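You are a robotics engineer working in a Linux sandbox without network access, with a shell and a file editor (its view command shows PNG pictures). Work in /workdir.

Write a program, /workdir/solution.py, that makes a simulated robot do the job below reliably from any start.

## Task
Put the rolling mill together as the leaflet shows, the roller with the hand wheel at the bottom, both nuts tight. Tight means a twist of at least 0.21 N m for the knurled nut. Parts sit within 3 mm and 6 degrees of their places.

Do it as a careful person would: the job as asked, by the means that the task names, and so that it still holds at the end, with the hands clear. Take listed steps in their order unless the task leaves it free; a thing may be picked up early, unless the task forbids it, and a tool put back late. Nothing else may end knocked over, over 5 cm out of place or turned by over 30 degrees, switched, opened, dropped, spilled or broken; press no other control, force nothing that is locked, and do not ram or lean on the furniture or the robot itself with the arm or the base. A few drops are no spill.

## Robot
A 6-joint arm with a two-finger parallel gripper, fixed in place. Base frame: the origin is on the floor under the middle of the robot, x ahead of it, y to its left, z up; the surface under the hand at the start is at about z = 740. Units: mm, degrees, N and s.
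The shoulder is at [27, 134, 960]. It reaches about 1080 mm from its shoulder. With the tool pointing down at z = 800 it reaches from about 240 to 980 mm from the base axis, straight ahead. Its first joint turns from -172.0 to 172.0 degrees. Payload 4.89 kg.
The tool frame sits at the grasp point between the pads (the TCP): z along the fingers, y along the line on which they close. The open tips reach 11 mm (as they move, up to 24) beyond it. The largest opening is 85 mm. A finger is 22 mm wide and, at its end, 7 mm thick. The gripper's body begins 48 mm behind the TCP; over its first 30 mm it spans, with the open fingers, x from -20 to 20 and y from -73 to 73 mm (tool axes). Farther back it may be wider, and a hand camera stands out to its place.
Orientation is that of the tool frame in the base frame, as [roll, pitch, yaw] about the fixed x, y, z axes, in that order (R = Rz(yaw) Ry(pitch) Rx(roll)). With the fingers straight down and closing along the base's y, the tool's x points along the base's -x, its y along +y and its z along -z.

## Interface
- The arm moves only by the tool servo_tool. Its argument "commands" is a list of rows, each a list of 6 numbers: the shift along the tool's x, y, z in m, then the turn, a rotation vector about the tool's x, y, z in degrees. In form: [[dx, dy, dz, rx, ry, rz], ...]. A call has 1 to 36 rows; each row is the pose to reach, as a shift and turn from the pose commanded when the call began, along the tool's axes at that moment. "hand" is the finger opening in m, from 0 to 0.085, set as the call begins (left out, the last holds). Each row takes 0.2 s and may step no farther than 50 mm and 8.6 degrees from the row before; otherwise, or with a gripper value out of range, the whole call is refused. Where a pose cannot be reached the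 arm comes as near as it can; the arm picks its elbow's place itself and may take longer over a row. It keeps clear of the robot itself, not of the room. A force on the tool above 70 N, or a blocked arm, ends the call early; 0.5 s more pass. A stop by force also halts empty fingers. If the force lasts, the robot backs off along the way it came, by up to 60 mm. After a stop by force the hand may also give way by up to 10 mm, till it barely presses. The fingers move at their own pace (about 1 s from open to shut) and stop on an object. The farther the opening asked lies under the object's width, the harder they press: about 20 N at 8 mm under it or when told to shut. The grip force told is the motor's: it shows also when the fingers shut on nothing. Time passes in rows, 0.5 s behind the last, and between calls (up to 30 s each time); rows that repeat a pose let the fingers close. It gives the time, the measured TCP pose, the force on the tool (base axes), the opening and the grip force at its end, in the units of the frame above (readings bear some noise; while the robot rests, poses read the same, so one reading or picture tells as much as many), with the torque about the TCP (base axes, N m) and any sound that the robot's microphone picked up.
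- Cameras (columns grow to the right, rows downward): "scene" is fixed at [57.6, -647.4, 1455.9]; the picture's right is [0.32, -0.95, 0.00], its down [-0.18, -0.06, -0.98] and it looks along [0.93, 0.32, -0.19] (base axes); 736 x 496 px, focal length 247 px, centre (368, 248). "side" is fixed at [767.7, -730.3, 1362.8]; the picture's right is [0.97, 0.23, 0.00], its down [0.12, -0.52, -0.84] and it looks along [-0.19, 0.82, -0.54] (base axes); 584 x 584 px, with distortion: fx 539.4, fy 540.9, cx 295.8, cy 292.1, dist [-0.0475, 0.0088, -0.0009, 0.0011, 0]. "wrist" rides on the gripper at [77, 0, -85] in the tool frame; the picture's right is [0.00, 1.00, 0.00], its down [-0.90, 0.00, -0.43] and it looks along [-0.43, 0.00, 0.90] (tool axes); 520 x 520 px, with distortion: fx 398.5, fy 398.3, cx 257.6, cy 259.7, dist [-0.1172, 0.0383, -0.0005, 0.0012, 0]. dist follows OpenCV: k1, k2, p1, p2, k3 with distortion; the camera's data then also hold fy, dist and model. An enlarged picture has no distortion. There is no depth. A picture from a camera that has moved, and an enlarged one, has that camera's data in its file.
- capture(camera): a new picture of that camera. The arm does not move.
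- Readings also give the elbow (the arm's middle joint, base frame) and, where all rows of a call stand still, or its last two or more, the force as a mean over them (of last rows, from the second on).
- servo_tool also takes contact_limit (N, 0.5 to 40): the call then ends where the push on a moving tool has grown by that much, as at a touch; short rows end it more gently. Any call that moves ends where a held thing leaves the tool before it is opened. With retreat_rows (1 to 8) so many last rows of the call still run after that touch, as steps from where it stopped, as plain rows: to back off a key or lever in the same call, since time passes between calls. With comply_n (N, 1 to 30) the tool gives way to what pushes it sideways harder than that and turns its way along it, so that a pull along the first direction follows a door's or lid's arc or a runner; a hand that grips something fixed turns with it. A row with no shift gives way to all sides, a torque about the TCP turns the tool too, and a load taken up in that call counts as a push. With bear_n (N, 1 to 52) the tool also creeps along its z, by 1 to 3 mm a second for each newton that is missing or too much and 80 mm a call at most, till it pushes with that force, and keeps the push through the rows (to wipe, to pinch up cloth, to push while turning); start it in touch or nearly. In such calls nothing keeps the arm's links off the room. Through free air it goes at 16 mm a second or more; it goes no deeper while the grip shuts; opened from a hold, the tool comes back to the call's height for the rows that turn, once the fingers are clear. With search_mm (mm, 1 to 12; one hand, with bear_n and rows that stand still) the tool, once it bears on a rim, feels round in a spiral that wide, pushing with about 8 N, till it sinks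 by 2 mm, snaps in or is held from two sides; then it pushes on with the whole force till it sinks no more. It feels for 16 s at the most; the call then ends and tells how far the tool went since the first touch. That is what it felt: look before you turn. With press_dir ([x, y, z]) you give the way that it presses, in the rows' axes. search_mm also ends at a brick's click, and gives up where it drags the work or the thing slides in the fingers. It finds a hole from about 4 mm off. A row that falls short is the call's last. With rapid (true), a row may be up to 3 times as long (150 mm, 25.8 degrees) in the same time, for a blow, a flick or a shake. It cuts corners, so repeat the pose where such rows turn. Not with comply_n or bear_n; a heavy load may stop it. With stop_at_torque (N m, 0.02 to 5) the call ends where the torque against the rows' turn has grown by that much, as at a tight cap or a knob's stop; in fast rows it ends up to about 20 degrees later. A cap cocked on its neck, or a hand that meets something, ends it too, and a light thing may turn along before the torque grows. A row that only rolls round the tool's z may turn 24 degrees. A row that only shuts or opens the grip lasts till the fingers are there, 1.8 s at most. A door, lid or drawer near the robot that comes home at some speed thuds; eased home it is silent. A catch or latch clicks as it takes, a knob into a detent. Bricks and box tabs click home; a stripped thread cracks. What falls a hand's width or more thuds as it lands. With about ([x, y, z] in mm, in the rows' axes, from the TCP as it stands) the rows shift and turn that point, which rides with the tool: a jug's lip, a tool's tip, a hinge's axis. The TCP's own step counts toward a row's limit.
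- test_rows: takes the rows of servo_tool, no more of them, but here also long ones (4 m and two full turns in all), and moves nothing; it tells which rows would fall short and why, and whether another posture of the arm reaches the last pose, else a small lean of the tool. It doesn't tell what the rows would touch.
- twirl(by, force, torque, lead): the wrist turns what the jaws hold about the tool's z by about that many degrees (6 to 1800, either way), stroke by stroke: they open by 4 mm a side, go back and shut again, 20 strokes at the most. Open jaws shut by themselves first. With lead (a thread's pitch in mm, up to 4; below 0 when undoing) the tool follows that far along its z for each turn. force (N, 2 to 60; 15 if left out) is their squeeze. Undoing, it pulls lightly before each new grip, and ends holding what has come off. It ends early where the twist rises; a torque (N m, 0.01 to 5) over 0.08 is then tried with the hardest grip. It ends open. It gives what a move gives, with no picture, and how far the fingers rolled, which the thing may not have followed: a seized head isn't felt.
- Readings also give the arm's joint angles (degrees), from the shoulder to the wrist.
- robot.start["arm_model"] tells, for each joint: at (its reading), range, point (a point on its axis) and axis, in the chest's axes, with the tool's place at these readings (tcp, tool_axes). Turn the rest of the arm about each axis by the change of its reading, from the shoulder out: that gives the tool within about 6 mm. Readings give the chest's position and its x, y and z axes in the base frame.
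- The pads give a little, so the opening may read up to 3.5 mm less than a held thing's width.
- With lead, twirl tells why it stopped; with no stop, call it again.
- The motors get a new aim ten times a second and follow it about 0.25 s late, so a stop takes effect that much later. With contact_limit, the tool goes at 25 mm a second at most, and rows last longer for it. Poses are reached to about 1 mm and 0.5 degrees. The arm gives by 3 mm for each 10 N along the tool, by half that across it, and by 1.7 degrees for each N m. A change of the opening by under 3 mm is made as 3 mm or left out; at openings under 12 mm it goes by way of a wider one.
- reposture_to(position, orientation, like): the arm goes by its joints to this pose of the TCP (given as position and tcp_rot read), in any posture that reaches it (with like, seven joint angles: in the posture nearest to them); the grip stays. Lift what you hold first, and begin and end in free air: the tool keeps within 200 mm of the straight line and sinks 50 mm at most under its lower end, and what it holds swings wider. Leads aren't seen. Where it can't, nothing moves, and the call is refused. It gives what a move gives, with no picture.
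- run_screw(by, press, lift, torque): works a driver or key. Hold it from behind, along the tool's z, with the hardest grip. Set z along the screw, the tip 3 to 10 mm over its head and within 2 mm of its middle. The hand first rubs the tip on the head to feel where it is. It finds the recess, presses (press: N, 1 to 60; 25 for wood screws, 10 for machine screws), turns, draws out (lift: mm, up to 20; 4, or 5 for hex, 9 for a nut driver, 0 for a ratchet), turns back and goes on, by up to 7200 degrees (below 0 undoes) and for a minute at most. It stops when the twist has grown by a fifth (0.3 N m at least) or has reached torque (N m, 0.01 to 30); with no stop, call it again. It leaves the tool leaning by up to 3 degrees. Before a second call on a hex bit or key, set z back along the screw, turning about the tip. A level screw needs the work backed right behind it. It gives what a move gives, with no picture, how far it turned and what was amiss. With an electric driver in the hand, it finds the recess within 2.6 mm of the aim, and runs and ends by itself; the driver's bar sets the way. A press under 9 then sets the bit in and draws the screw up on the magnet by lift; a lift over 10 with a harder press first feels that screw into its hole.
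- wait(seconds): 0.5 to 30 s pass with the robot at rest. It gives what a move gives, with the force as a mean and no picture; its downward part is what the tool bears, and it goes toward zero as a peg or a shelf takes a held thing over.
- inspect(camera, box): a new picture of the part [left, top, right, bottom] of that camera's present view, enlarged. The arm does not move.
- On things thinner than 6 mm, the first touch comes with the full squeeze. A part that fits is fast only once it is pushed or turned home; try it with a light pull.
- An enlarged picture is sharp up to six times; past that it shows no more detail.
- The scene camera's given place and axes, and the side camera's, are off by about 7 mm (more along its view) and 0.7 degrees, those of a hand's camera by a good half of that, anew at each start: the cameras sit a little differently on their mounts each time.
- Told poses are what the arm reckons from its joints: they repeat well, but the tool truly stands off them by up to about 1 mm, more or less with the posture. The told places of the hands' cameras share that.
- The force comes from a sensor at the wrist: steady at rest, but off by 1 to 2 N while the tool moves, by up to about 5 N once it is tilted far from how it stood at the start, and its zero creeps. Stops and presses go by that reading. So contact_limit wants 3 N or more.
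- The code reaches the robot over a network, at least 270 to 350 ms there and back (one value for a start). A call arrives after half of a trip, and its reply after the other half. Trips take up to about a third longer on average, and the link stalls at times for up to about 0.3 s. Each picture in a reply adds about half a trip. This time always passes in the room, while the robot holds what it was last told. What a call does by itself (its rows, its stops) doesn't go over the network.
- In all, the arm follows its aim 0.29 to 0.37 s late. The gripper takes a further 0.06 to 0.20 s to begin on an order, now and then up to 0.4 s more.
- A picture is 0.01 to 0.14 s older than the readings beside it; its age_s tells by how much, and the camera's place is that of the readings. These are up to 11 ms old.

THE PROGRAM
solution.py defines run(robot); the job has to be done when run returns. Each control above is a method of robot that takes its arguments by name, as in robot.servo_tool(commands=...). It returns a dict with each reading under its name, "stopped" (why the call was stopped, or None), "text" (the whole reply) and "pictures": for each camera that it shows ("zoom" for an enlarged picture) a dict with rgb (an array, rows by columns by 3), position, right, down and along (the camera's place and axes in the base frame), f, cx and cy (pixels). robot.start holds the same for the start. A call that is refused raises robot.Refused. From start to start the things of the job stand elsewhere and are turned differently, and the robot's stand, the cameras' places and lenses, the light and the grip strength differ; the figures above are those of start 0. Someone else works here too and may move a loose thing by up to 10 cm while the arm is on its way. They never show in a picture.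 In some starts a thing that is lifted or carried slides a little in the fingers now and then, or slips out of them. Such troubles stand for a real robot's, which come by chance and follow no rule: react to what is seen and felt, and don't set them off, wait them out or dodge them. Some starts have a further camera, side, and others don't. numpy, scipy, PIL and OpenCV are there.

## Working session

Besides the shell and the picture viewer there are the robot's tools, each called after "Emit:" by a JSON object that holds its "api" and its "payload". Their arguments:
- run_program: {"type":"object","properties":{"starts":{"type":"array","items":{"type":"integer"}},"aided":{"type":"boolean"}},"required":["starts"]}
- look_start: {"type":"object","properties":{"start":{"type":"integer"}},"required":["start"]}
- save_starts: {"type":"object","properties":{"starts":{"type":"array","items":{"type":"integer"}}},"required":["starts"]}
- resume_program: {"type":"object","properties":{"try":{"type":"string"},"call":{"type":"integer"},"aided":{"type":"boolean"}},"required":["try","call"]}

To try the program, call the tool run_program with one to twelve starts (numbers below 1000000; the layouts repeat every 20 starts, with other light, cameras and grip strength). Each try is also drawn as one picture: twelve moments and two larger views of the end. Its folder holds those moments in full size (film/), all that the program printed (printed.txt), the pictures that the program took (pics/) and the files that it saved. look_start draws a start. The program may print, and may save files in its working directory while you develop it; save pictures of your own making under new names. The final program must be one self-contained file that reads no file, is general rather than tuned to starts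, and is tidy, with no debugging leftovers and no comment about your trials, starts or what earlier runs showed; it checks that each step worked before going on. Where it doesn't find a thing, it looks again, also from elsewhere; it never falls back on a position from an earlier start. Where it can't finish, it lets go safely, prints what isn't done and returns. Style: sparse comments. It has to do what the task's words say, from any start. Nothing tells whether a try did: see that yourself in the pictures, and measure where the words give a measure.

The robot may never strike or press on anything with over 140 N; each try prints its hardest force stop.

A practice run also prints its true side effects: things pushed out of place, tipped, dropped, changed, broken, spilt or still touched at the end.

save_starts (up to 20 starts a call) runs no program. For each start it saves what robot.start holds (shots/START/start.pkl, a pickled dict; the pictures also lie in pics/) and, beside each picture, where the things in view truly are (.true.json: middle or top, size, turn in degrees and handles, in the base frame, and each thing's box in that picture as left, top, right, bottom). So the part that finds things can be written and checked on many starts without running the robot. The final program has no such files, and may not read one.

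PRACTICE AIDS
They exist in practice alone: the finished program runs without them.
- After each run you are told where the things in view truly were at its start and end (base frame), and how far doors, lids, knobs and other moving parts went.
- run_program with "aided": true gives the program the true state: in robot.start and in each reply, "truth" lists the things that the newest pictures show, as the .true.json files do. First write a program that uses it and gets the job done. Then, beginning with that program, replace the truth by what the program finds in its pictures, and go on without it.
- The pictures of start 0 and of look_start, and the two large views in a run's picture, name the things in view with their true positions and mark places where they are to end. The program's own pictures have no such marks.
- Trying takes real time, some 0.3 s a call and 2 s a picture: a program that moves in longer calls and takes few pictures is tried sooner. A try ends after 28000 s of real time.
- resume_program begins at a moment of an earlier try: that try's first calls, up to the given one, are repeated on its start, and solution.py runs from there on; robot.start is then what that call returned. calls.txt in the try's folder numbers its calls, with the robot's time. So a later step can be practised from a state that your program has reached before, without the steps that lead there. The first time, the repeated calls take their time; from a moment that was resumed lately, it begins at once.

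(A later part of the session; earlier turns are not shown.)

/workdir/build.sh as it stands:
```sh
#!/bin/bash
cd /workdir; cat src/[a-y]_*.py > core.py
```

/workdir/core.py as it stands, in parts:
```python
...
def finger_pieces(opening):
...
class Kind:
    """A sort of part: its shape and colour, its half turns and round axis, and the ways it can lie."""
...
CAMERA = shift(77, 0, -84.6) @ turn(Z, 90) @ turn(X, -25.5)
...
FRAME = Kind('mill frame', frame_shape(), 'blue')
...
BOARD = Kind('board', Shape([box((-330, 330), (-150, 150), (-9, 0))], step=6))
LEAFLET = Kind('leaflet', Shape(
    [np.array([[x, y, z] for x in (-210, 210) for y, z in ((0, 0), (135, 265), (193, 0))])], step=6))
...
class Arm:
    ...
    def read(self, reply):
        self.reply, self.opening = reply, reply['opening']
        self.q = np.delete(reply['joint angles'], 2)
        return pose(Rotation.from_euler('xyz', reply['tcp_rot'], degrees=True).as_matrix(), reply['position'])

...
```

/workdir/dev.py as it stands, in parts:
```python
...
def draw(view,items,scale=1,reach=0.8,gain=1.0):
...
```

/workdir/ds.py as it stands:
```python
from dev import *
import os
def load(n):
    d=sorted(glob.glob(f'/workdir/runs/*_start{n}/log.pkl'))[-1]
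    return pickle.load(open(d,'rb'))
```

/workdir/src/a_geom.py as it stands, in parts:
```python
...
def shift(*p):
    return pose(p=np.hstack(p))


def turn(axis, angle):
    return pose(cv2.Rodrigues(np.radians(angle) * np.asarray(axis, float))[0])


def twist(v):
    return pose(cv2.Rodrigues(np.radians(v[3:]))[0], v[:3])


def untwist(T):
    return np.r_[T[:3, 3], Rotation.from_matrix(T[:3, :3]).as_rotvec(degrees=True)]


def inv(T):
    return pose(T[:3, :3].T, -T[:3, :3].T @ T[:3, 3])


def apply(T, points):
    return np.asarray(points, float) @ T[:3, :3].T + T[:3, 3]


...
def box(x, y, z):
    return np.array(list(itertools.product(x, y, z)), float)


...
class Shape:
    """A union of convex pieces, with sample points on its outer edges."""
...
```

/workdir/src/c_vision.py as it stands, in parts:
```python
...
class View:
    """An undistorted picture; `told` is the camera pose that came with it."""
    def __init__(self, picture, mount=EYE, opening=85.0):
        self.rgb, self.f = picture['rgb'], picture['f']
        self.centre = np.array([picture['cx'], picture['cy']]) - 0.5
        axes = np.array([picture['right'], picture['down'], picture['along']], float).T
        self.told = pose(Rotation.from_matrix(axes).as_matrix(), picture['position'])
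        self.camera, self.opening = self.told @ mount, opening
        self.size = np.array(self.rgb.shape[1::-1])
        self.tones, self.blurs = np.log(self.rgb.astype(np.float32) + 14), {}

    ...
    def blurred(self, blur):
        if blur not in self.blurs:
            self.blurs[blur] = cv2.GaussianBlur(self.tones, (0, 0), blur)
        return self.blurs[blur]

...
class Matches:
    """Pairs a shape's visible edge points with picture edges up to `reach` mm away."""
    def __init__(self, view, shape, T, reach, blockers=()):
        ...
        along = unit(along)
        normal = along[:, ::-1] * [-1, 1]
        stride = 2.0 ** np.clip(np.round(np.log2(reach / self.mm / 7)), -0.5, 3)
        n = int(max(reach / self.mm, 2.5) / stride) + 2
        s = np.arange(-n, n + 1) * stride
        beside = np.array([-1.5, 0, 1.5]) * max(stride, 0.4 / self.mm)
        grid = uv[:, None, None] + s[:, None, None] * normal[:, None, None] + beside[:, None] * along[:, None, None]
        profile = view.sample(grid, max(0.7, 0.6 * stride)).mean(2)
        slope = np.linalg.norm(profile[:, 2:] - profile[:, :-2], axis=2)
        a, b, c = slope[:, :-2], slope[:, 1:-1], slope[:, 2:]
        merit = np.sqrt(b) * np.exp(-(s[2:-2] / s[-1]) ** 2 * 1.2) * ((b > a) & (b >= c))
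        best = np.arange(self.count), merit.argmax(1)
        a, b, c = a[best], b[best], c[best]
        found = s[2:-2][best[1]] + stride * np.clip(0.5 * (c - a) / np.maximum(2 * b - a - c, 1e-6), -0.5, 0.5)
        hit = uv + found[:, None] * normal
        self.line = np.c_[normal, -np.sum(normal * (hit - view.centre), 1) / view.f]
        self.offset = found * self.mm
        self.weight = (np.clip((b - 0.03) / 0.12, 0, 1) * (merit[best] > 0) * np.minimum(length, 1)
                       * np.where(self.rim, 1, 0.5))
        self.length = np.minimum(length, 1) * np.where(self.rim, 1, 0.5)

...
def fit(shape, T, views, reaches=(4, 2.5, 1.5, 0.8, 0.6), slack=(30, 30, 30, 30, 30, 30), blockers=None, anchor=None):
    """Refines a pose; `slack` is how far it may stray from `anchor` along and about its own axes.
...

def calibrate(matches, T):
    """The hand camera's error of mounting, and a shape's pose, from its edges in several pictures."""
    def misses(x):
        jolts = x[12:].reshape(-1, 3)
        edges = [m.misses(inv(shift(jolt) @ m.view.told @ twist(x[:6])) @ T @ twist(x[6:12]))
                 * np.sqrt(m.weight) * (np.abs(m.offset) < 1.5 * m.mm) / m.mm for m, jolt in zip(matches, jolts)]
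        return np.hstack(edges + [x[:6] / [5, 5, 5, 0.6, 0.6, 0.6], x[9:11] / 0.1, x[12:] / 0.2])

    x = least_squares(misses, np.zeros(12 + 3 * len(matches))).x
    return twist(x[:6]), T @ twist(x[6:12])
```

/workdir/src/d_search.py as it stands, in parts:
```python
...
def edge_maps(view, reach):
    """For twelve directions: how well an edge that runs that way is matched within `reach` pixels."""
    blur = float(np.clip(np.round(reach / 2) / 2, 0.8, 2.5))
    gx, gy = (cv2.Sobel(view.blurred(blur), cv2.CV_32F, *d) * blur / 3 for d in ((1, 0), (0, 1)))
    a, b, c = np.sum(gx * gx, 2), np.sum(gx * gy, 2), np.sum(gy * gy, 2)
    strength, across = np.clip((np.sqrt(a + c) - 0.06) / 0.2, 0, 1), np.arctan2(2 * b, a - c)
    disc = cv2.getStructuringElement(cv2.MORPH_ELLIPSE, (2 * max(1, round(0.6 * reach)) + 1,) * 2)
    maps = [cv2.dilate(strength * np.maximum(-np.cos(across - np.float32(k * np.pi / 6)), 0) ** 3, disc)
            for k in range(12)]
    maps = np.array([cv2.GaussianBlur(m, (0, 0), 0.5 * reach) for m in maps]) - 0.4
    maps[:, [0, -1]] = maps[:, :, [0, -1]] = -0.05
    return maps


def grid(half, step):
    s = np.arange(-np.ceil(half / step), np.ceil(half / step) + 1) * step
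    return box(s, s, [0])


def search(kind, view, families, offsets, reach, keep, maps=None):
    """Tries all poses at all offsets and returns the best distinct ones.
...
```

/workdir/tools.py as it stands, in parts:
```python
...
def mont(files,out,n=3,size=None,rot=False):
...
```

```bash
cd /workdir && export OMP_NUM_THREADS=1 OPENBLAS_NUM_THREADS=1; python3 - <<'E'
s=open('src/c_vision.py').read()
s=s.replace("self.tones, self.blurs = np.log(self.rgb.astype(np.float32) + 14), {}","self.tones, self.blurs = self.rgb.astype(np.float32) + 14, {}")
s=s.replace('''        slope = np.linalg.norm(profile[:, 2:] - profile[:, :-2], axis=2)
        a, b, c = slope[:, :-2], slope[:, 1:-1], slope[:, 2:]
        merit = np.sqrt(b) * np.exp(''','''        rise = profile[:, 2:] - profile[:, :-2]
        slope = np.linalg.norm(rise / profile.mean(1, keepdims=True), axis=2)
        contrast = np.linalg.norm(rise / profile[:, 1:-1], axis=2)[:, 1:-1]
        a, b, c = slope[:, :-2], slope[:, 1:-1], slope[:, 2:]
        merit = np.sqrt(contrast) * np.exp(''')
s=s.replace("np.clip((b - 0.03) / 0.12, 0, 1)","np.clip((contrast[best] - 0.03) / 0.12, 0, 1)")
a=s.index('def calibrate')
s=s[:a]+'''def calibrate(matches, T, pads=None):
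    """The hand camera's error of mounting and a shape's pose, from its edges in several pictures and the pads' in one."""
    def scaled(m, C):
        return m.misses(C) * np.sqrt(m.weight) * (np.abs(m.offset) < 1.5 * m.mm) / m.mm

    def misses(x):
        mount, jolts = twist(x[:6]), x[12:].reshape(-1, 3)
        edges = [scaled(m, inv(shift(jolt) @ m.view.told @ mount) @ T @ twist(x[6:12]))
                 for m, jolt in zip(matches, jolts)]
        if pads:
            edges.append(scaled(pads, inv(CAMERA @ mount)))
        return np.hstack(edges + [x[:6] / [5, 5, 5, 0.6, 0.6, 0.6], x[9:11] / 0.1, x[12:] / 0.2])

    x = least_squares(misses, np.zeros(12 + 3 * len(matches))).x
    return twist(x[:6]), T @ twist(x[6:12])
'''
open('src/c_vision.py','w').write(s)
s=open('src/d_search.py').read()
s=s.replace("gx, gy = (cv2.Sobel(view.blurred(blur), cv2.CV_32F, *d) * blur / 3 for d","tones = view.blurred(blur)\n    gx, gy = (cv2.Sobel(tones, cv2.CV_32F, *d) / tones * (blur / 3) for d")
open('src/d_search.py','w').write(s)
E
./build.sh; cat > t1.py <<'E'
from ds import *
ims=[]; out={}
for n in range(100,113):
    L=load(n); F=L['F']
    vs={t:[View(v['pic']) for v in L['views'] if v['tag']==t] for t in('find','findzoom','cal','survey')}
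    ms=[]; t=time.time(); sup=[]
    for v in vs['findzoom']+vs['cal']:
        hy=search(FRAME,v,[[F@turn(Z,a)] for a in(-2,0,2)],grid(20,2),4,2)
        T,s=max([fit(FRAME.shape,T,[v],(6,4,2.5,1.5,1,.8),(30,30,30,3,3,30)) for T in hy],key=lambda r:r[1])
        ms.append(Matches(v,FRAME.shape,T,0.8)); sup.append(round(s,2))
    M0,T=calibrate(ms,F)
    v=vs['find'][0]; v.camera=v.told@M0
    S=Shape(finger_pieces(85.2),step=1)
    tool=v.told@inv(CAMERA)
    G,sf=fit(S,tool,[v],(4,3,2,1.5,1,.6,.5),(5,5,5,.3,.3,.3))
    M,T=calibrate(ms,F,Matches(v,S,G,0.5))
    for v in sum(vs.values(),[]): v.camera=v.told@M
    T2,s=fit(FRAME.shape,T,vs['cal'],(1,.8))
    per=[untwist(inv(T)@fit(FRAME.shape,T,[v],(2,1,.8),(5,5,5,.01,.01,.01))[0])[:3] for v in vs['findzoom']+vs['cal']]
    print(n,np.array(sup),'M',untwist(M),'dF',untwist(inv(F)@T),round(s,2),'fing',untwist(inv(tool)@G)[:3],round(sf,2)); print('    ',np.hstack(per))
    out[n]=(M,T)
pickle.dump(out,open('tmp/cal.pkl','wb'))
E
python3 t1.py
```

```text
100 [0.77 0.67 0.61 0.66] M [-1.77  1.46  5.61 -0.04 -0.05 -0.52] dF [-0.66  0.6  -0.97 -0.03  0.19  0.02] 0.63 fing [-0.81  0.63 -1.92] 0.79
     [-0.5  -0.25  0.39  0.24 -0.14  0.19  0.11  0.41 -0.37  0.25 -0.07  0.07]
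101 [0.82 0.74 0.66 0.71] M [-1.35 -1.99 -0.63 -0.06  0.27  0.16] dF [-0.32 -0.41 -0.93 -0.12  0.01  0.15] 0.67 fing [-0.01 -0.07 -0.81] 0.8
     [-0.03 -0.29  0.26  0.05  0.2  -0.01  0.06 -0.16 -0.14 -0.03  0.15  0.22]
102 [0.75 0.72 0.64 0.71] M [ 0.83  3.41 -3.02 -0.12 -0.02  0.1 ] dF [-0.95 -0.54 -1.09 -0.11  0.12  0.08] 0.69 fing [-0.37  0.16 -2.31] 0.75
     [-0.13 -0.57 -0.1   0.11  0.11  0.14  0.    0.04  0.14  0.32  0.13  0.17]
103 [0.78 0.69 0.66 0.67] M [ 0.3   0.77 -3.9   0.29 -0.04  0.07] dF [-0.14 -1.42 -1.49 -0.14  0.01  0.13] 0.61 fing [ 0.14 -0.45 -0.89] 0.76
     [-0.   -0.18  0.46 -0.09  0.09 -0.13 -0.2  -0.23 -0.18  0.35  0.31 -0.04]
104 [0.79 0.74 0.62 0.72] M [-1.45  1.84 -6.55  0.26 -0.02  0.09] dF [-0.99  1.53 -0.68  0.04  0.22  0.13] 0.67 fing [-0.76  0.47 -2.19] 0.79
     [-0.56 -0.31  0.2   0.5  -0.01  0.14  0.08  0.13 -0.1   0.15  0.04  0.04]
105 [0.77 0.72 0.65 0.74] M [ 2.75  1.87 -1.12  0.22  0.28 -0.17] dF [ 0.57  1.67 -0.32 -0.02  0.01  0.17] 0.65 fing [-0.74  0.19 -1.67] 0.78
     [-0.33 -0.27  0.14  0.36 -0.06  0.39  0.2   0.01 -0.29 -0.09  0.07  0.23]
106 [0.76 0.68 0.6  0.59] M [ 0.12  2.62  4.49  0.18 -0.2  -0.31] dF [ 0.04  0.55 -1.47 -0.1  -0.   -0.11] 0.62 fing [-1.17  0.06 -3.31] 0.74
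     [-0.65 -0.43  0.46  0.25 -0.01  0.35  0.    0.22 -0.48  0.04 -0.05  0.32]
107 [0.72 0.71 0.57 0.66] M [-8.69  0.34  6.93 -0.06 -0.08  0.36] dF [-0.21  0.02 -1.4  -0.15  0.04  0.02] 0.67 fing [-0.85  0.12 -2.53] 0.83
     [ 0.02 -0.64  0.1   0.17 -0.01  0.14  0.07  0.09  0.04 -0.1   0.08  0.31]
108 [0.8  0.73 0.6  0.74] M [-1.48 -2.09 -2.49  0.13  0.06  0.35] dF [ 0.38 -0.79 -1.63 -0.11 -0.02  0.15] 0.66 fing [-0.19  0.09 -0.5 ] 0.79
     [-0.04 -0.13  0.34  0.07 -0.1   0.29  0.1  -0.05 -0.59 -0.02 -0.    0.38]
109 [0.79 0.74 0.62 0.74] M [-5.37  3.49 -0.05  0.18 -0.09 -0.06] dF [-0.48 -0.71 -1.02 -0.08  0.14  0.13] 0.67 fing [-0.35 -0.01 -1.25] 0.84
     [-0.12 -0.27  0.26  0.13  0.07  0.05  0.15 -0.2  -0.14  0.05  0.14  0.25]
110 [0.84 0.75 0.67 0.75] M [-3.34  1.05  3.94  0.68  0.13 -0.31] dF [-0.72 -0.97 -1.23 -0.17  0.14  0.18] 0.7 fing [-0.55  0.02 -2.28] 0.84
     [-0.37 -0.34  0.18  0.21  0.29 -0.18  0.08 -0.16  0.16  0.3   0.01  0.17]
111 [0.79 0.68 0.58 0.63] M [-3.86  2.01 11.39  0.09  0.21 -0.01] dF [ 0.14 -0.87 -1.03 -0.07  0.13  0.03] 0.61 fing [-0.44 -0.2  -1.4 ] 0.77
     [-0.3  -0.05  0.36  0.2  -0.02  0.23  0.   -0.19 -0.38  0.06 -0.01  0.23]
112 [0.74 0.65 0.56 0.61] M [-2.78 -1.71 -9.96  0.39  0.01 -0.18] dF [-0.28  0.38 -2.94 -0.06  0.18  0.02] 0.47 fing [ 0.71  0.42 -3.44] 0.69
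     [-0.42 -0.78 -0.02  0.32  0.46  0.13 -0.86  0.19 -0.42  1.06  0.27 -0.34]
```

```bash
cd /workdir && export OMP_NUM_THREADS=1 OPENBLAS_NUM_THREADS=1; python3 - <<'E'
s=open('t1.py').read()
s=s.replace('''    G,sf=fit(S,tool,[v],(4,3,2,1.5,1,.6,.5),(5,5,5,.3,.3,.3))
''','''    K=Kind('pads',S)
    hy=search(K,v,[[tool]],box(*[np.arange(-6,6.1,1.)]*3),1.0,1)
    G,sf=fit(S,hy[0],[v],(1.5,1,.6,.5),(5,5,5,1,1,1))
    if n==112: cv2.imwrite('tmp/m.png',draw(v,[(S,G)],3,gain=1.8)[850:])
''').replace("untwist(inv(tool)@G)[:3]","untwist(inv(tool)@G)")
open('t1.py','w').write(s)
E
python3 t1.py
```

```text
100 [0.77 0.67 0.61 0.66] M [-1.78  1.46  5.64 -0.04 -0.04 -0.53] dF [-0.66  0.6  -1.   -0.04  0.19  0.02] 0.63 fing [-0.84  0.65 -1.97 -0.05 -0.1   0.15] 0.79
     [-0.51 -0.26  0.39  0.24 -0.14  0.19  0.12  0.4  -0.36  0.26 -0.07  0.07]
101 [0.82 0.74 0.66 0.71] M [-1.35 -1.99 -0.64 -0.06  0.26  0.16] dF [-0.32 -0.42 -0.93 -0.12  0.01  0.14] 0.67 fing [-0.01 -0.08 -0.81 -0.06  0.   -0.06] 0.8
     [-0.03 -0.29  0.27  0.05  0.2  -0.    0.07 -0.16 -0.13 -0.03  0.15  0.22]
102 [0.75 0.72 0.64 0.71] M [ 0.83  3.41 -3.02 -0.12 -0.02  0.1 ] dF [-0.95 -0.53 -1.09 -0.11  0.12  0.08] 0.69 fing [-0.37  0.17 -2.31 -0.02  0.06  0.01] 0.75
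     [-0.14 -0.57 -0.1   0.11  0.11  0.14  0.01  0.03  0.15  0.32  0.13  0.17]
103 [0.78 0.69 0.66 0.67] M [ 0.31  0.77 -3.91  0.29 -0.05  0.07] dF [-0.14 -1.42 -1.49 -0.14  0.01  0.13] 0.61 fing [ 0.12 -0.45 -0.91 -0.06 -0.13 -0.02] 0.76
     [ 0.   -0.17  0.46 -0.09  0.1  -0.14 -0.19 -0.23 -0.19  0.34  0.31 -0.03]
104 [0.79 0.74 0.62 0.72] M [-1.45  1.83 -6.55  0.26 -0.02  0.09] dF [-0.99  1.53 -0.69  0.04  0.22  0.13] 0.67 fing [-0.75  0.49 -2.2   0.02  0.07  0.17] 0.79
     [-0.56 -0.31  0.21  0.5  -0.01  0.14  0.08  0.14 -0.11  0.16  0.04  0.04]
105 [0.77 0.72 0.65 0.74] M [ 2.75  1.87 -1.12  0.22  0.28 -0.17] dF [ 0.57  1.67 -0.33 -0.02  0.01  0.17] 0.65 fing [-0.73  0.2  -1.68 -0.05  0.06  0.14] 0.78
     [-0.33 -0.27  0.14  0.36 -0.06  0.38  0.19  0.01 -0.29 -0.09  0.07  0.23]
106 [0.76 0.68 0.6  0.59] M [ 0.12  2.62  4.5   0.18 -0.2  -0.32] dF [ 0.04  0.55 -1.47 -0.1  -0.01 -0.11] 0.63 fing [-1.18  0.08 -3.33 -0.1   0.02  0.23] 0.75
     [-0.65 -0.43  0.46  0.26 -0.01  0.35  0.01  0.22 -0.47  0.04 -0.06  0.33]
107 [0.72 0.71 0.57 0.66] M [-8.69  0.34  6.93 -0.06 -0.07  0.36] dF [-0.21  0.02 -1.4  -0.15  0.04  0.02] 0.67 fing [-0.87  0.13 -2.54  0.01 -0.09  0.05] 0.83
     [ 0.02 -0.64  0.1   0.17 -0.02  0.14  0.07  0.09  0.04 -0.1   0.08  0.31]
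108 [0.8  0.73 0.6  0.74] M [-1.48 -2.09 -2.49  0.13  0.06  0.35] dF [ 0.38 -0.79 -1.63 -0.11 -0.02  0.15] 0.66 fing [-0.18  0.1  -0.5  -0.06  0.07  0.05] 0.79
     [-0.03 -0.13  0.34  0.07 -0.1   0.29  0.13 -0.07 -0.55 -0.02 -0.01  0.39]
109 [0.79 0.74 0.62 0.74] M [-5.37  3.49 -0.05  0.18 -0.09 -0.06] dF [-0.48 -0.71 -1.02 -0.08  0.14  0.14] 0.67 fing [-0.35  0.   -1.26 -0.04  0.01  0.07] 0.84
     [-0.12 -0.27  0.26  0.13  0.07  0.06  0.16 -0.21 -0.13  0.05  0.14  0.25]
110 [0.84 0.75 0.67 0.75] M [-3.34  1.05  3.94  0.68  0.13 -0.31] dF [-0.71 -0.97 -1.23 -0.17  0.13  0.18] 0.7 fing [-0.54  0.02 -2.27 -0.04  0.05  0.04] 0.84
     [-0.37 -0.34  0.18  0.21  0.29 -0.18  0.07 -0.15  0.15  0.3   0.01  0.17]
111 [0.79 0.68 0.58 0.63] M [-3.86  2.01 11.39  0.1   0.21 -0.01] dF [ 0.14 -0.87 -1.03 -0.07  0.13  0.03] 0.61 fing [-0.44 -0.18 -1.42 -0.08 -0.02  0.16] 0.77
     [-0.3  -0.05  0.36  0.2  -0.01  0.22  0.   -0.19 -0.38  0.06 -0.02  0.23]
112 [0.74 0.65 0.56 0.61] M [-2.8  -1.72 -9.93  0.39  0.01 -0.19] dF [-0.28  0.38 -2.97 -0.07  0.18  0.03] 0.47 fing [ 0.69  0.44 -3.49 -0.03 -0.12  0.13] 0.69
     [-0.43 -0.78 -0.02  0.33  0.46  0.13 -0.85  0.18 -0.4   1.07  0.27 -0.34]
```

```bash
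cd /workdir && export OMP_NUM_THREADS=1 OPENBLAS_NUM_THREADS=1; cat > t2.py <<'E'
from ds import *
ims=[]
n=112
L=load(n); F=L['F']
vs={t:[View(v['pic']) for v in L['views'] if v['tag']==t] for t in('find','findzoom','cal','survey')}
for v in vs['findzoom']+vs['cal']:
    hy=search(FRAME,v,[[F@turn(Z,a)] for a in(-2,0,2)],grid(20,2),4,2)
    T,s=max([fit(FRAME.shape,T,[v],(6,4,2.5,1.5,1,.8),(30,30,30,3,3,30)) for T in hy],key=lambda r:r[1])
    T2,s2=fit(FRAME.shape,T,[v],(2,2,1.5,1.5,1,1,.8),(30,30,30,3,3,30))
    print(s,s2,untwist(inv(F)@T),untwist(inv(T)@T2))
    ims.append(draw(v,[(FRAME.shape,T)],1.8,gain=1.5))
mont(ims,'tmp/m.png',2)
E
python3 t2.py
```

```text
0.7427398114748045 0.7423405616994236 [  2.74   7.31 -11.23   0.26   0.07  -0.22] [-0.    0.    0.    0.    0.01  0.  ]
0.6508158223995997 0.6498706969088635 [-0.16 11.18 -7.74  0.13  0.18 -0.09] [-0.    0.02 -0.03 -0.    0.01  0.  ]
0.5595941152745405 0.5582194093292011 [-10.58   5.65  -8.78   0.     0.46   0.04] [-0.05  0.02 -0.06 -0.01  0.01  0.01]
0.6109802841455766 0.6049758443668801 [ 5.69  9.88 -8.13  0.22  0.08 -0.14] [-0.02 -0.    0.02  0.01  0.01  0.02]
```

View /workdir/tmp/m.png

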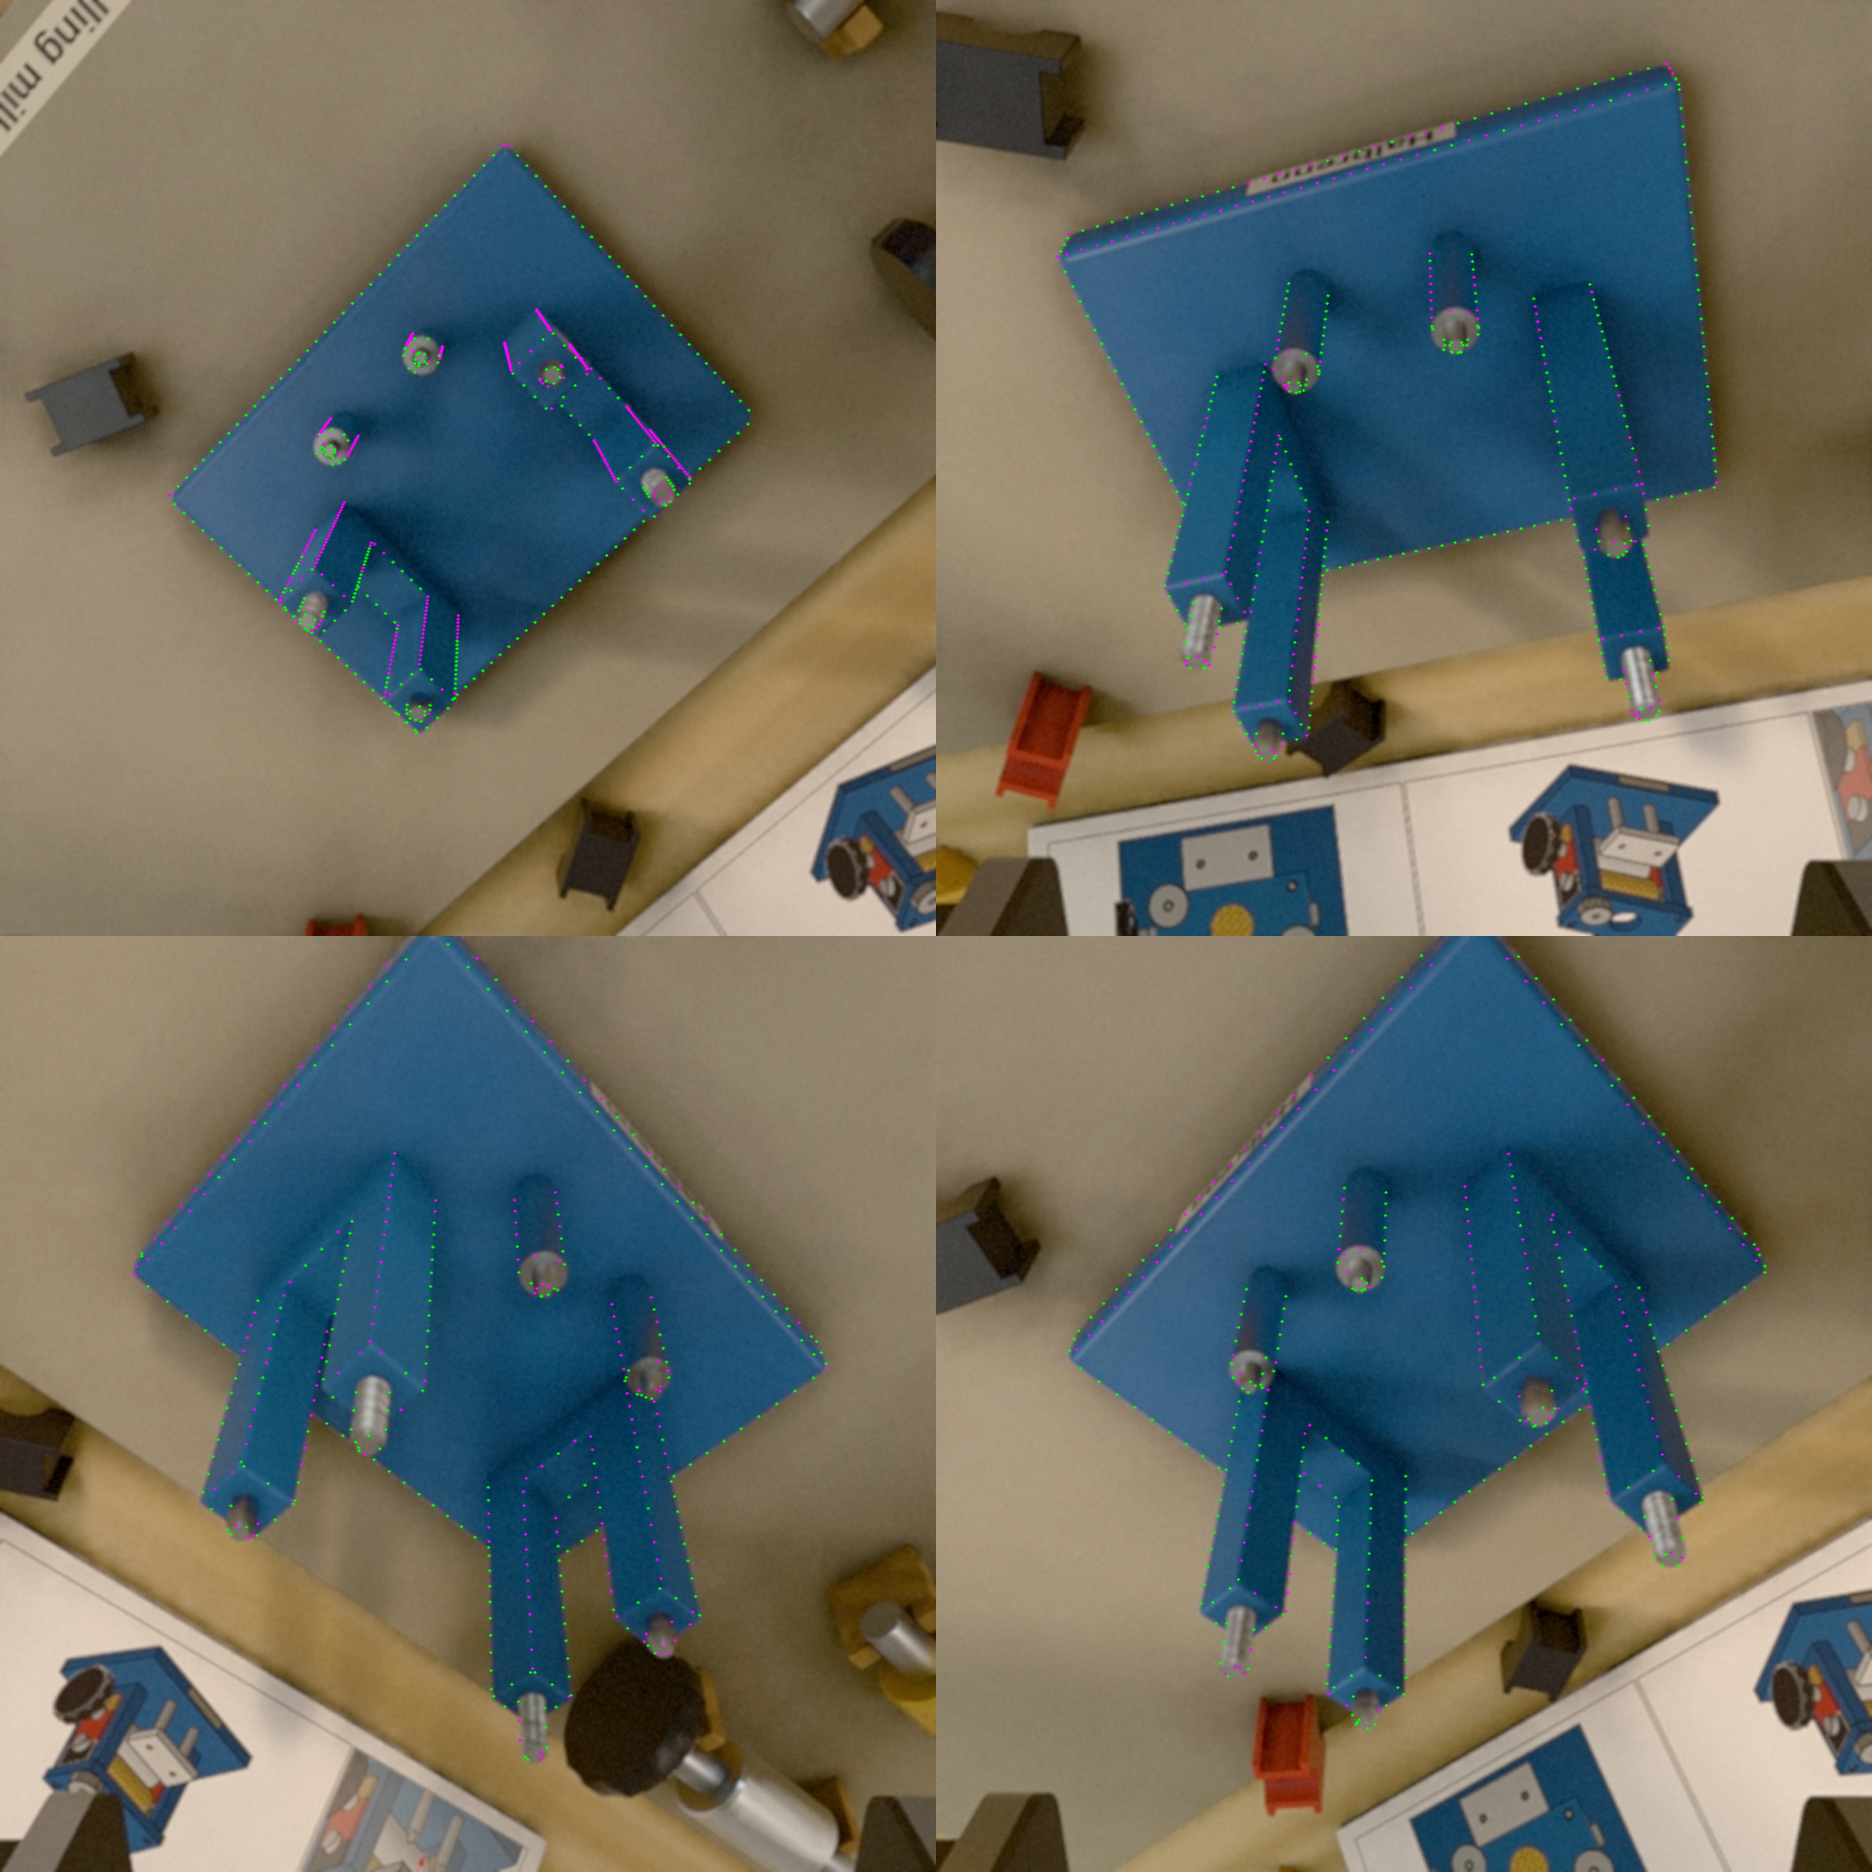

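```bash
cd /workdir && export OMP_NUM_THREADS=1 OPENBLAS_NUM_THREADS=1; cat > t2.py <<'E'
from ds import *
def cal2(matches,T,pads,fe=3,jo=0.2):
    def scaled(m,C,e):
        q=apply(C,m.p); q[:,:2]*=1+e/100
        return np.sum(q*m.line,1)/q[:,2]*m.view.f*np.sqrt(m.weight)*(np.abs(m.offset)<1.5*m.mm)
    def misses(x):
        mount,jolts=twist(x[:6]),x[13:].reshape(-1,3)
        edges=[scaled(m,inv(shift(j)@m.view.told@mount)@T@twist(x[6:12]),x[12]) for m,j in zip(matches,jolts)]
        if pads: edges.append(scaled(pads,inv(CAMERA@mount),x[12]))
        return np.hstack(edges+[x[:6]/[5,5,5,.6,.6,.6],x[9:11]/.1,x[12]/fe,x[13:]/jo])
    r=least_squares(misses,np.zeros(13+3*len(matches))); return r.x,r.cost
for n in range(100,113):
    L=load(n); F=L['F']
    vs={t:[View(v['pic']) for v in L['views'] if v['tag']==t] for t in('find','findzoom','cal','survey')}
    ms=[]
    for v in vs['findzoom']+vs['cal']:
        hy=search(FRAME,v,[[F@turn(Z,a)] for a in(-2,0,2)],grid(20,2),4,2)
        T,s=max([fit(FRAME.shape,T,[v],(6,4,2.5,1.5,1,.8),(30,30,30,3,3,30)) for T in hy],key=lambda r:r[1])
        ms.append(Matches(v,FRAME.shape,T,0.8))
    M0,T=calibrate(ms,F)
    v=vs['find'][0]; v.camera=v.told@M0
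    S=Shape(finger_pieces(85.2),step=1); tool=v.told@inv(CAMERA)
    G,sf=fit(S,tool,[v],(4,3,2,1.5,1,.6,.5),(5,5,5,1,1,1))
    pads=Matches(v,S,G,.5)
    x0,c0=cal2(ms,F,pads,1e-3); x,c=cal2(ms,F,pads); x1,c1=cal2(ms,F,None)
    print(n,round(c0),round(c),'eps',x[12].round(2),x1[12].round(2),'M',x[:6],'F',x[6:12],'j',np.abs(x[13:]).max().round(2),v.f,L['start']['pictures']['wrist']['f'])
    if n==112: cv2.imwrite('tmp/m.png',draw(v,[(S,G)],3,gain=1.8)[850:])
E
python3 t2.py
```

```text
100 190 189 eps 0.21 0.02 M [-1.79  1.5   5.43 -0.01 -0.04 -0.54] F [-0.65  0.67 -1.28 -0.04  0.19  0.03] j 0.55 366.2 398.5
101 135 135 eps -0.03 -0.07 M [-1.35 -2.   -0.6  -0.07  0.26  0.16] F [-0.32 -0.43 -0.89 -0.12  0.01  0.15] j 0.25 366.2 398.5
102 134 132 eps -0.25 -0.19 M [ 0.83  3.36 -2.75 -0.16 -0.02  0.1 ] F [-0.95 -0.62 -0.76 -0.1   0.12  0.08] j 0.51 366.2 398.5
103 146 146 eps 0.04 0.13 M [ 0.31  0.77 -3.95  0.3  -0.04  0.07] F [-0.14 -1.41 -1.54 -0.14  0.01  0.13] j 0.38 366.2 398.5
104 162 162 eps -0.01 -0.1 M [-1.45  1.83 -6.54  0.26 -0.02  0.09] F [-0.99  1.53 -0.67  0.04  0.22  0.13] j 0.56 366.2 398.5
105 144 144 eps 0.04 -0.14 M [ 2.75  1.88 -1.16  0.22  0.28 -0.17] F [ 0.57  1.69 -0.38 -0.02  0.01  0.17] j 0.43 366.2 398.5
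106 203 203 eps 0.06 -0.09 M [ 0.52  2.75  4.27  0.21 -0.3  -0.13] F [-0.07  0.48 -1.4  -0.12  0.04 -0.32] j 0.68 366.2 398.5
107 167 167 eps -0.13 -0.34 M [-8.69  0.31  7.05 -0.08 -0.08  0.36] F [-0.21 -0.02 -1.23 -0.14  0.04  0.02] j 0.58 366.2 398.5
108 153 153 eps 0.06 -0.02 M [-1.48 -2.07 -2.56  0.14  0.06  0.35] F [ 0.37 -0.77 -1.71 -0.11 -0.02  0.15] j 0.57 366.2 398.5
109 150 150 eps -0.01 -0.01 M [-5.37  3.49 -0.04  0.18 -0.09 -0.06] F [-0.48 -0.71 -1.01 -0.08  0.14  0.14] j 0.39 366.2 398.5
110 122 122 eps -0.12 -0.07 M [-3.33  1.03  4.05  0.67  0.13 -0.31] F [-0.71 -1.01 -1.07 -0.16  0.13  0.18] j 0.47 366.2 398.5
111 152 152 eps 0.07 -0.1 M [-3.86  2.03 11.32  0.11  0.21 -0.01] F [ 0.14 -0.84 -1.13 -0.07  0.14  0.03] j 0.39 366.2 398.5
112 243 232 eps -0.68 -0.07 M [-2.75 -1.88 -9.17  0.29 -0.01 -0.19] F [-0.24  0.15 -2.01 -0.04  0.16  0.02] j 0.62 366.2 398.5
```

```bash
cd /workdir && export OMP_NUM_THREADS=1 OPENBLAS_NUM_THREADS=1; python3 - <<'E'
s=open('src/c_vision.py').read()
s=s[:s.index('\n\ndef calibrate')]
open('src/c_vision.py','w').write(s)
E
sed -i '/least_squares/d' src/a_geom.py; ./build.sh; cat > t2.py <<'E'
from ds import *
cal=pickle.load(open('tmp/cal.pkl','rb')); out={}
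K=Kind('pads',Shape(finger_pieces(85.2),step=1))
for n in range(100,113):
    L=load(n); res=[]
    for v in [View(v['pic']) for v in L['views'] if v['tag'] in('find','survey')]:
        tool=v.told@inv(CAMERA); t=time.time()
        hy=search(K,v,[[tool]],box(*[np.arange(-18,18.1,1.5)]*3),1.5,1)
        G,sf=fit(K.shape,hy[0],[v],(2,1.5,1,1,.6,.5,.5),(30,30,30,1,1,1))
        M=inv(CAMERA)@inv(G)@v.told
        res.append(np.r_[untwist(M),sf])
    res=np.array(res); out[n]=twist(res[0,:6])
    print(n,res[0],'spread',np.ptp(res,axis=0),'vs joint',res[0,:6]-untwist(cal[n][0]),round(time.time()-t,2))
pickle.dump(out,open('tmp/mounts.pkl','wb'))
E
python3 t2.py
cat > t3.py <<'E'
from ds import *
mounts=pickle.load(open('tmp/mounts.pkl','rb')); ims=[]
for n in (101,104,107,111):
    L=load(n); F=L['F']
    lf=[k for k in L['known'] if 'leaflet' in k['name']]
    print(n,[(apply(inv(F),k['centre']),k['yaw'],k['size']) for k in lf])
    for v in [View(v['pic'],mounts[n]) for v in L['views'] if v['tag'] in('survey',)][:2]:
        items=[(BOARD.shape,F@shift(0,-45,0))]
        if lf: items.append((LEAFLET.shape,shift(*lf[0]['centre'][:2],739)@turn(Z,lf[0]['yaw'])@shift(0,-96.5,0)))
        ims.append(draw(v,items,1.2))
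mont(ims,'tmp/m.png',3)
E
python3 t3.py
```

```text
100 [-1.55  1.77  5.59  0.17 -0.15 -0.49  0.79] spread [0.22 0.07 0.06 0.07 0.07 0.13 0.03] vs joint [ 0.23  0.31 -0.05  0.21 -0.11  0.03] 0.11
101 [-1.16 -2.01 -0.61 -0.07  0.17  0.17  0.8 ] spread [0.07 0.1  0.04 0.06 0.04 0.02 0.05] vs joint [ 0.19 -0.02  0.03 -0.01 -0.09  0.01] 0.13
102 [ 0.9   3.37 -2.96 -0.14 -0.06  0.1   0.75] spread [0.07 0.04 0.01 0.03 0.04 0.02 0.05] vs joint [ 0.07 -0.04  0.06 -0.02 -0.04 -0.  ] 0.12
103 [ 0.36  0.85 -3.88  0.35 -0.07  0.06  0.76] spread [0.19 0.13 0.06 0.08 0.07 0.05 0.05] vs joint [ 0.05  0.09  0.02  0.06 -0.02 -0.01] 0.13
104 [-1.38  1.75 -6.46  0.23 -0.07  0.07  0.79] spread [0.16 0.04 0.02 0.04 0.08 0.03 0.03] vs joint [ 0.07 -0.08  0.08 -0.03 -0.04 -0.02] 0.13
105 [ 2.98  1.83 -1.06  0.2   0.17 -0.15  0.78] spread [0.1  0.07 0.04 0.04 0.05 0.03 0.04] vs joint [ 0.23 -0.04  0.06 -0.02 -0.11  0.02] 0.13
106 [ 0.09  2.67  4.51  0.23 -0.19 -0.33  0.75] spread [0.24 0.12 0.07 0.08 0.07 0.07 0.05] vs joint [-0.02  0.05  0.01  0.05  0.01 -0.02] 0.13
107 [-8.75  0.57  6.87  0.09 -0.05  0.35  0.83] spread [0.26 0.37 0.1  0.23 0.06 0.14 0.03] vs joint [-0.06  0.24 -0.06  0.15  0.02 -0.01] 0.13
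108 [-1.33 -2.23 -2.43  0.05 -0.01  0.35  0.79] spread [0.18 0.12 0.02 0.07 0.09 0.04 0.03] vs joint [ 0.14 -0.14  0.07 -0.07 -0.07 -0.  ] 0.12
109 [-5.26  3.46 -0.02  0.18 -0.14 -0.06  0.84] spread [0.04 0.1  0.04 0.08 0.02 0.05 0.03] vs joint [ 0.11 -0.03  0.03 -0.01 -0.05  0.  ] 0.13
110 [-3.13  0.87  4.01  0.57  0.03 -0.29  0.84] spread [0.14 0.08 0.06 0.06 0.05 0.05 0.02] vs joint [ 0.21 -0.18  0.07 -0.11 -0.1   0.02] 0.12
111 [-3.6   2.06 11.37  0.13  0.08  0.03  0.77] spread [0.3  0.21 0.06 0.15 0.18 0.03 0.07] vs joint [ 0.26  0.04 -0.02  0.03 -0.13  0.04] 0.12
112 [-2.54 -1.75 -9.76  0.37 -0.11 -0.19  0.69] spread [0.25 0.21 0.12 0.11 0.1  0.07 0.07] vs joint [ 0.26 -0.04  0.17 -0.02 -0.12  0.  ] 0.12
101 [(array([ 17.18, 259.06, 123.7 ]), -46.0, [420.0, 193.0, 265.0])]
104 [(array([  7.99, 248.45, 123.7 ]), -46.0, [420.0, 193.0, 265.0])]
107 [(array([  0. , 255. , 123.7]), -90.0, [420.0, 193.0, 265.0])]
111 [(array([-16.76, 256.23, 123.7 ]), -46.0, [420.0, 193.0, 265.0])]
```

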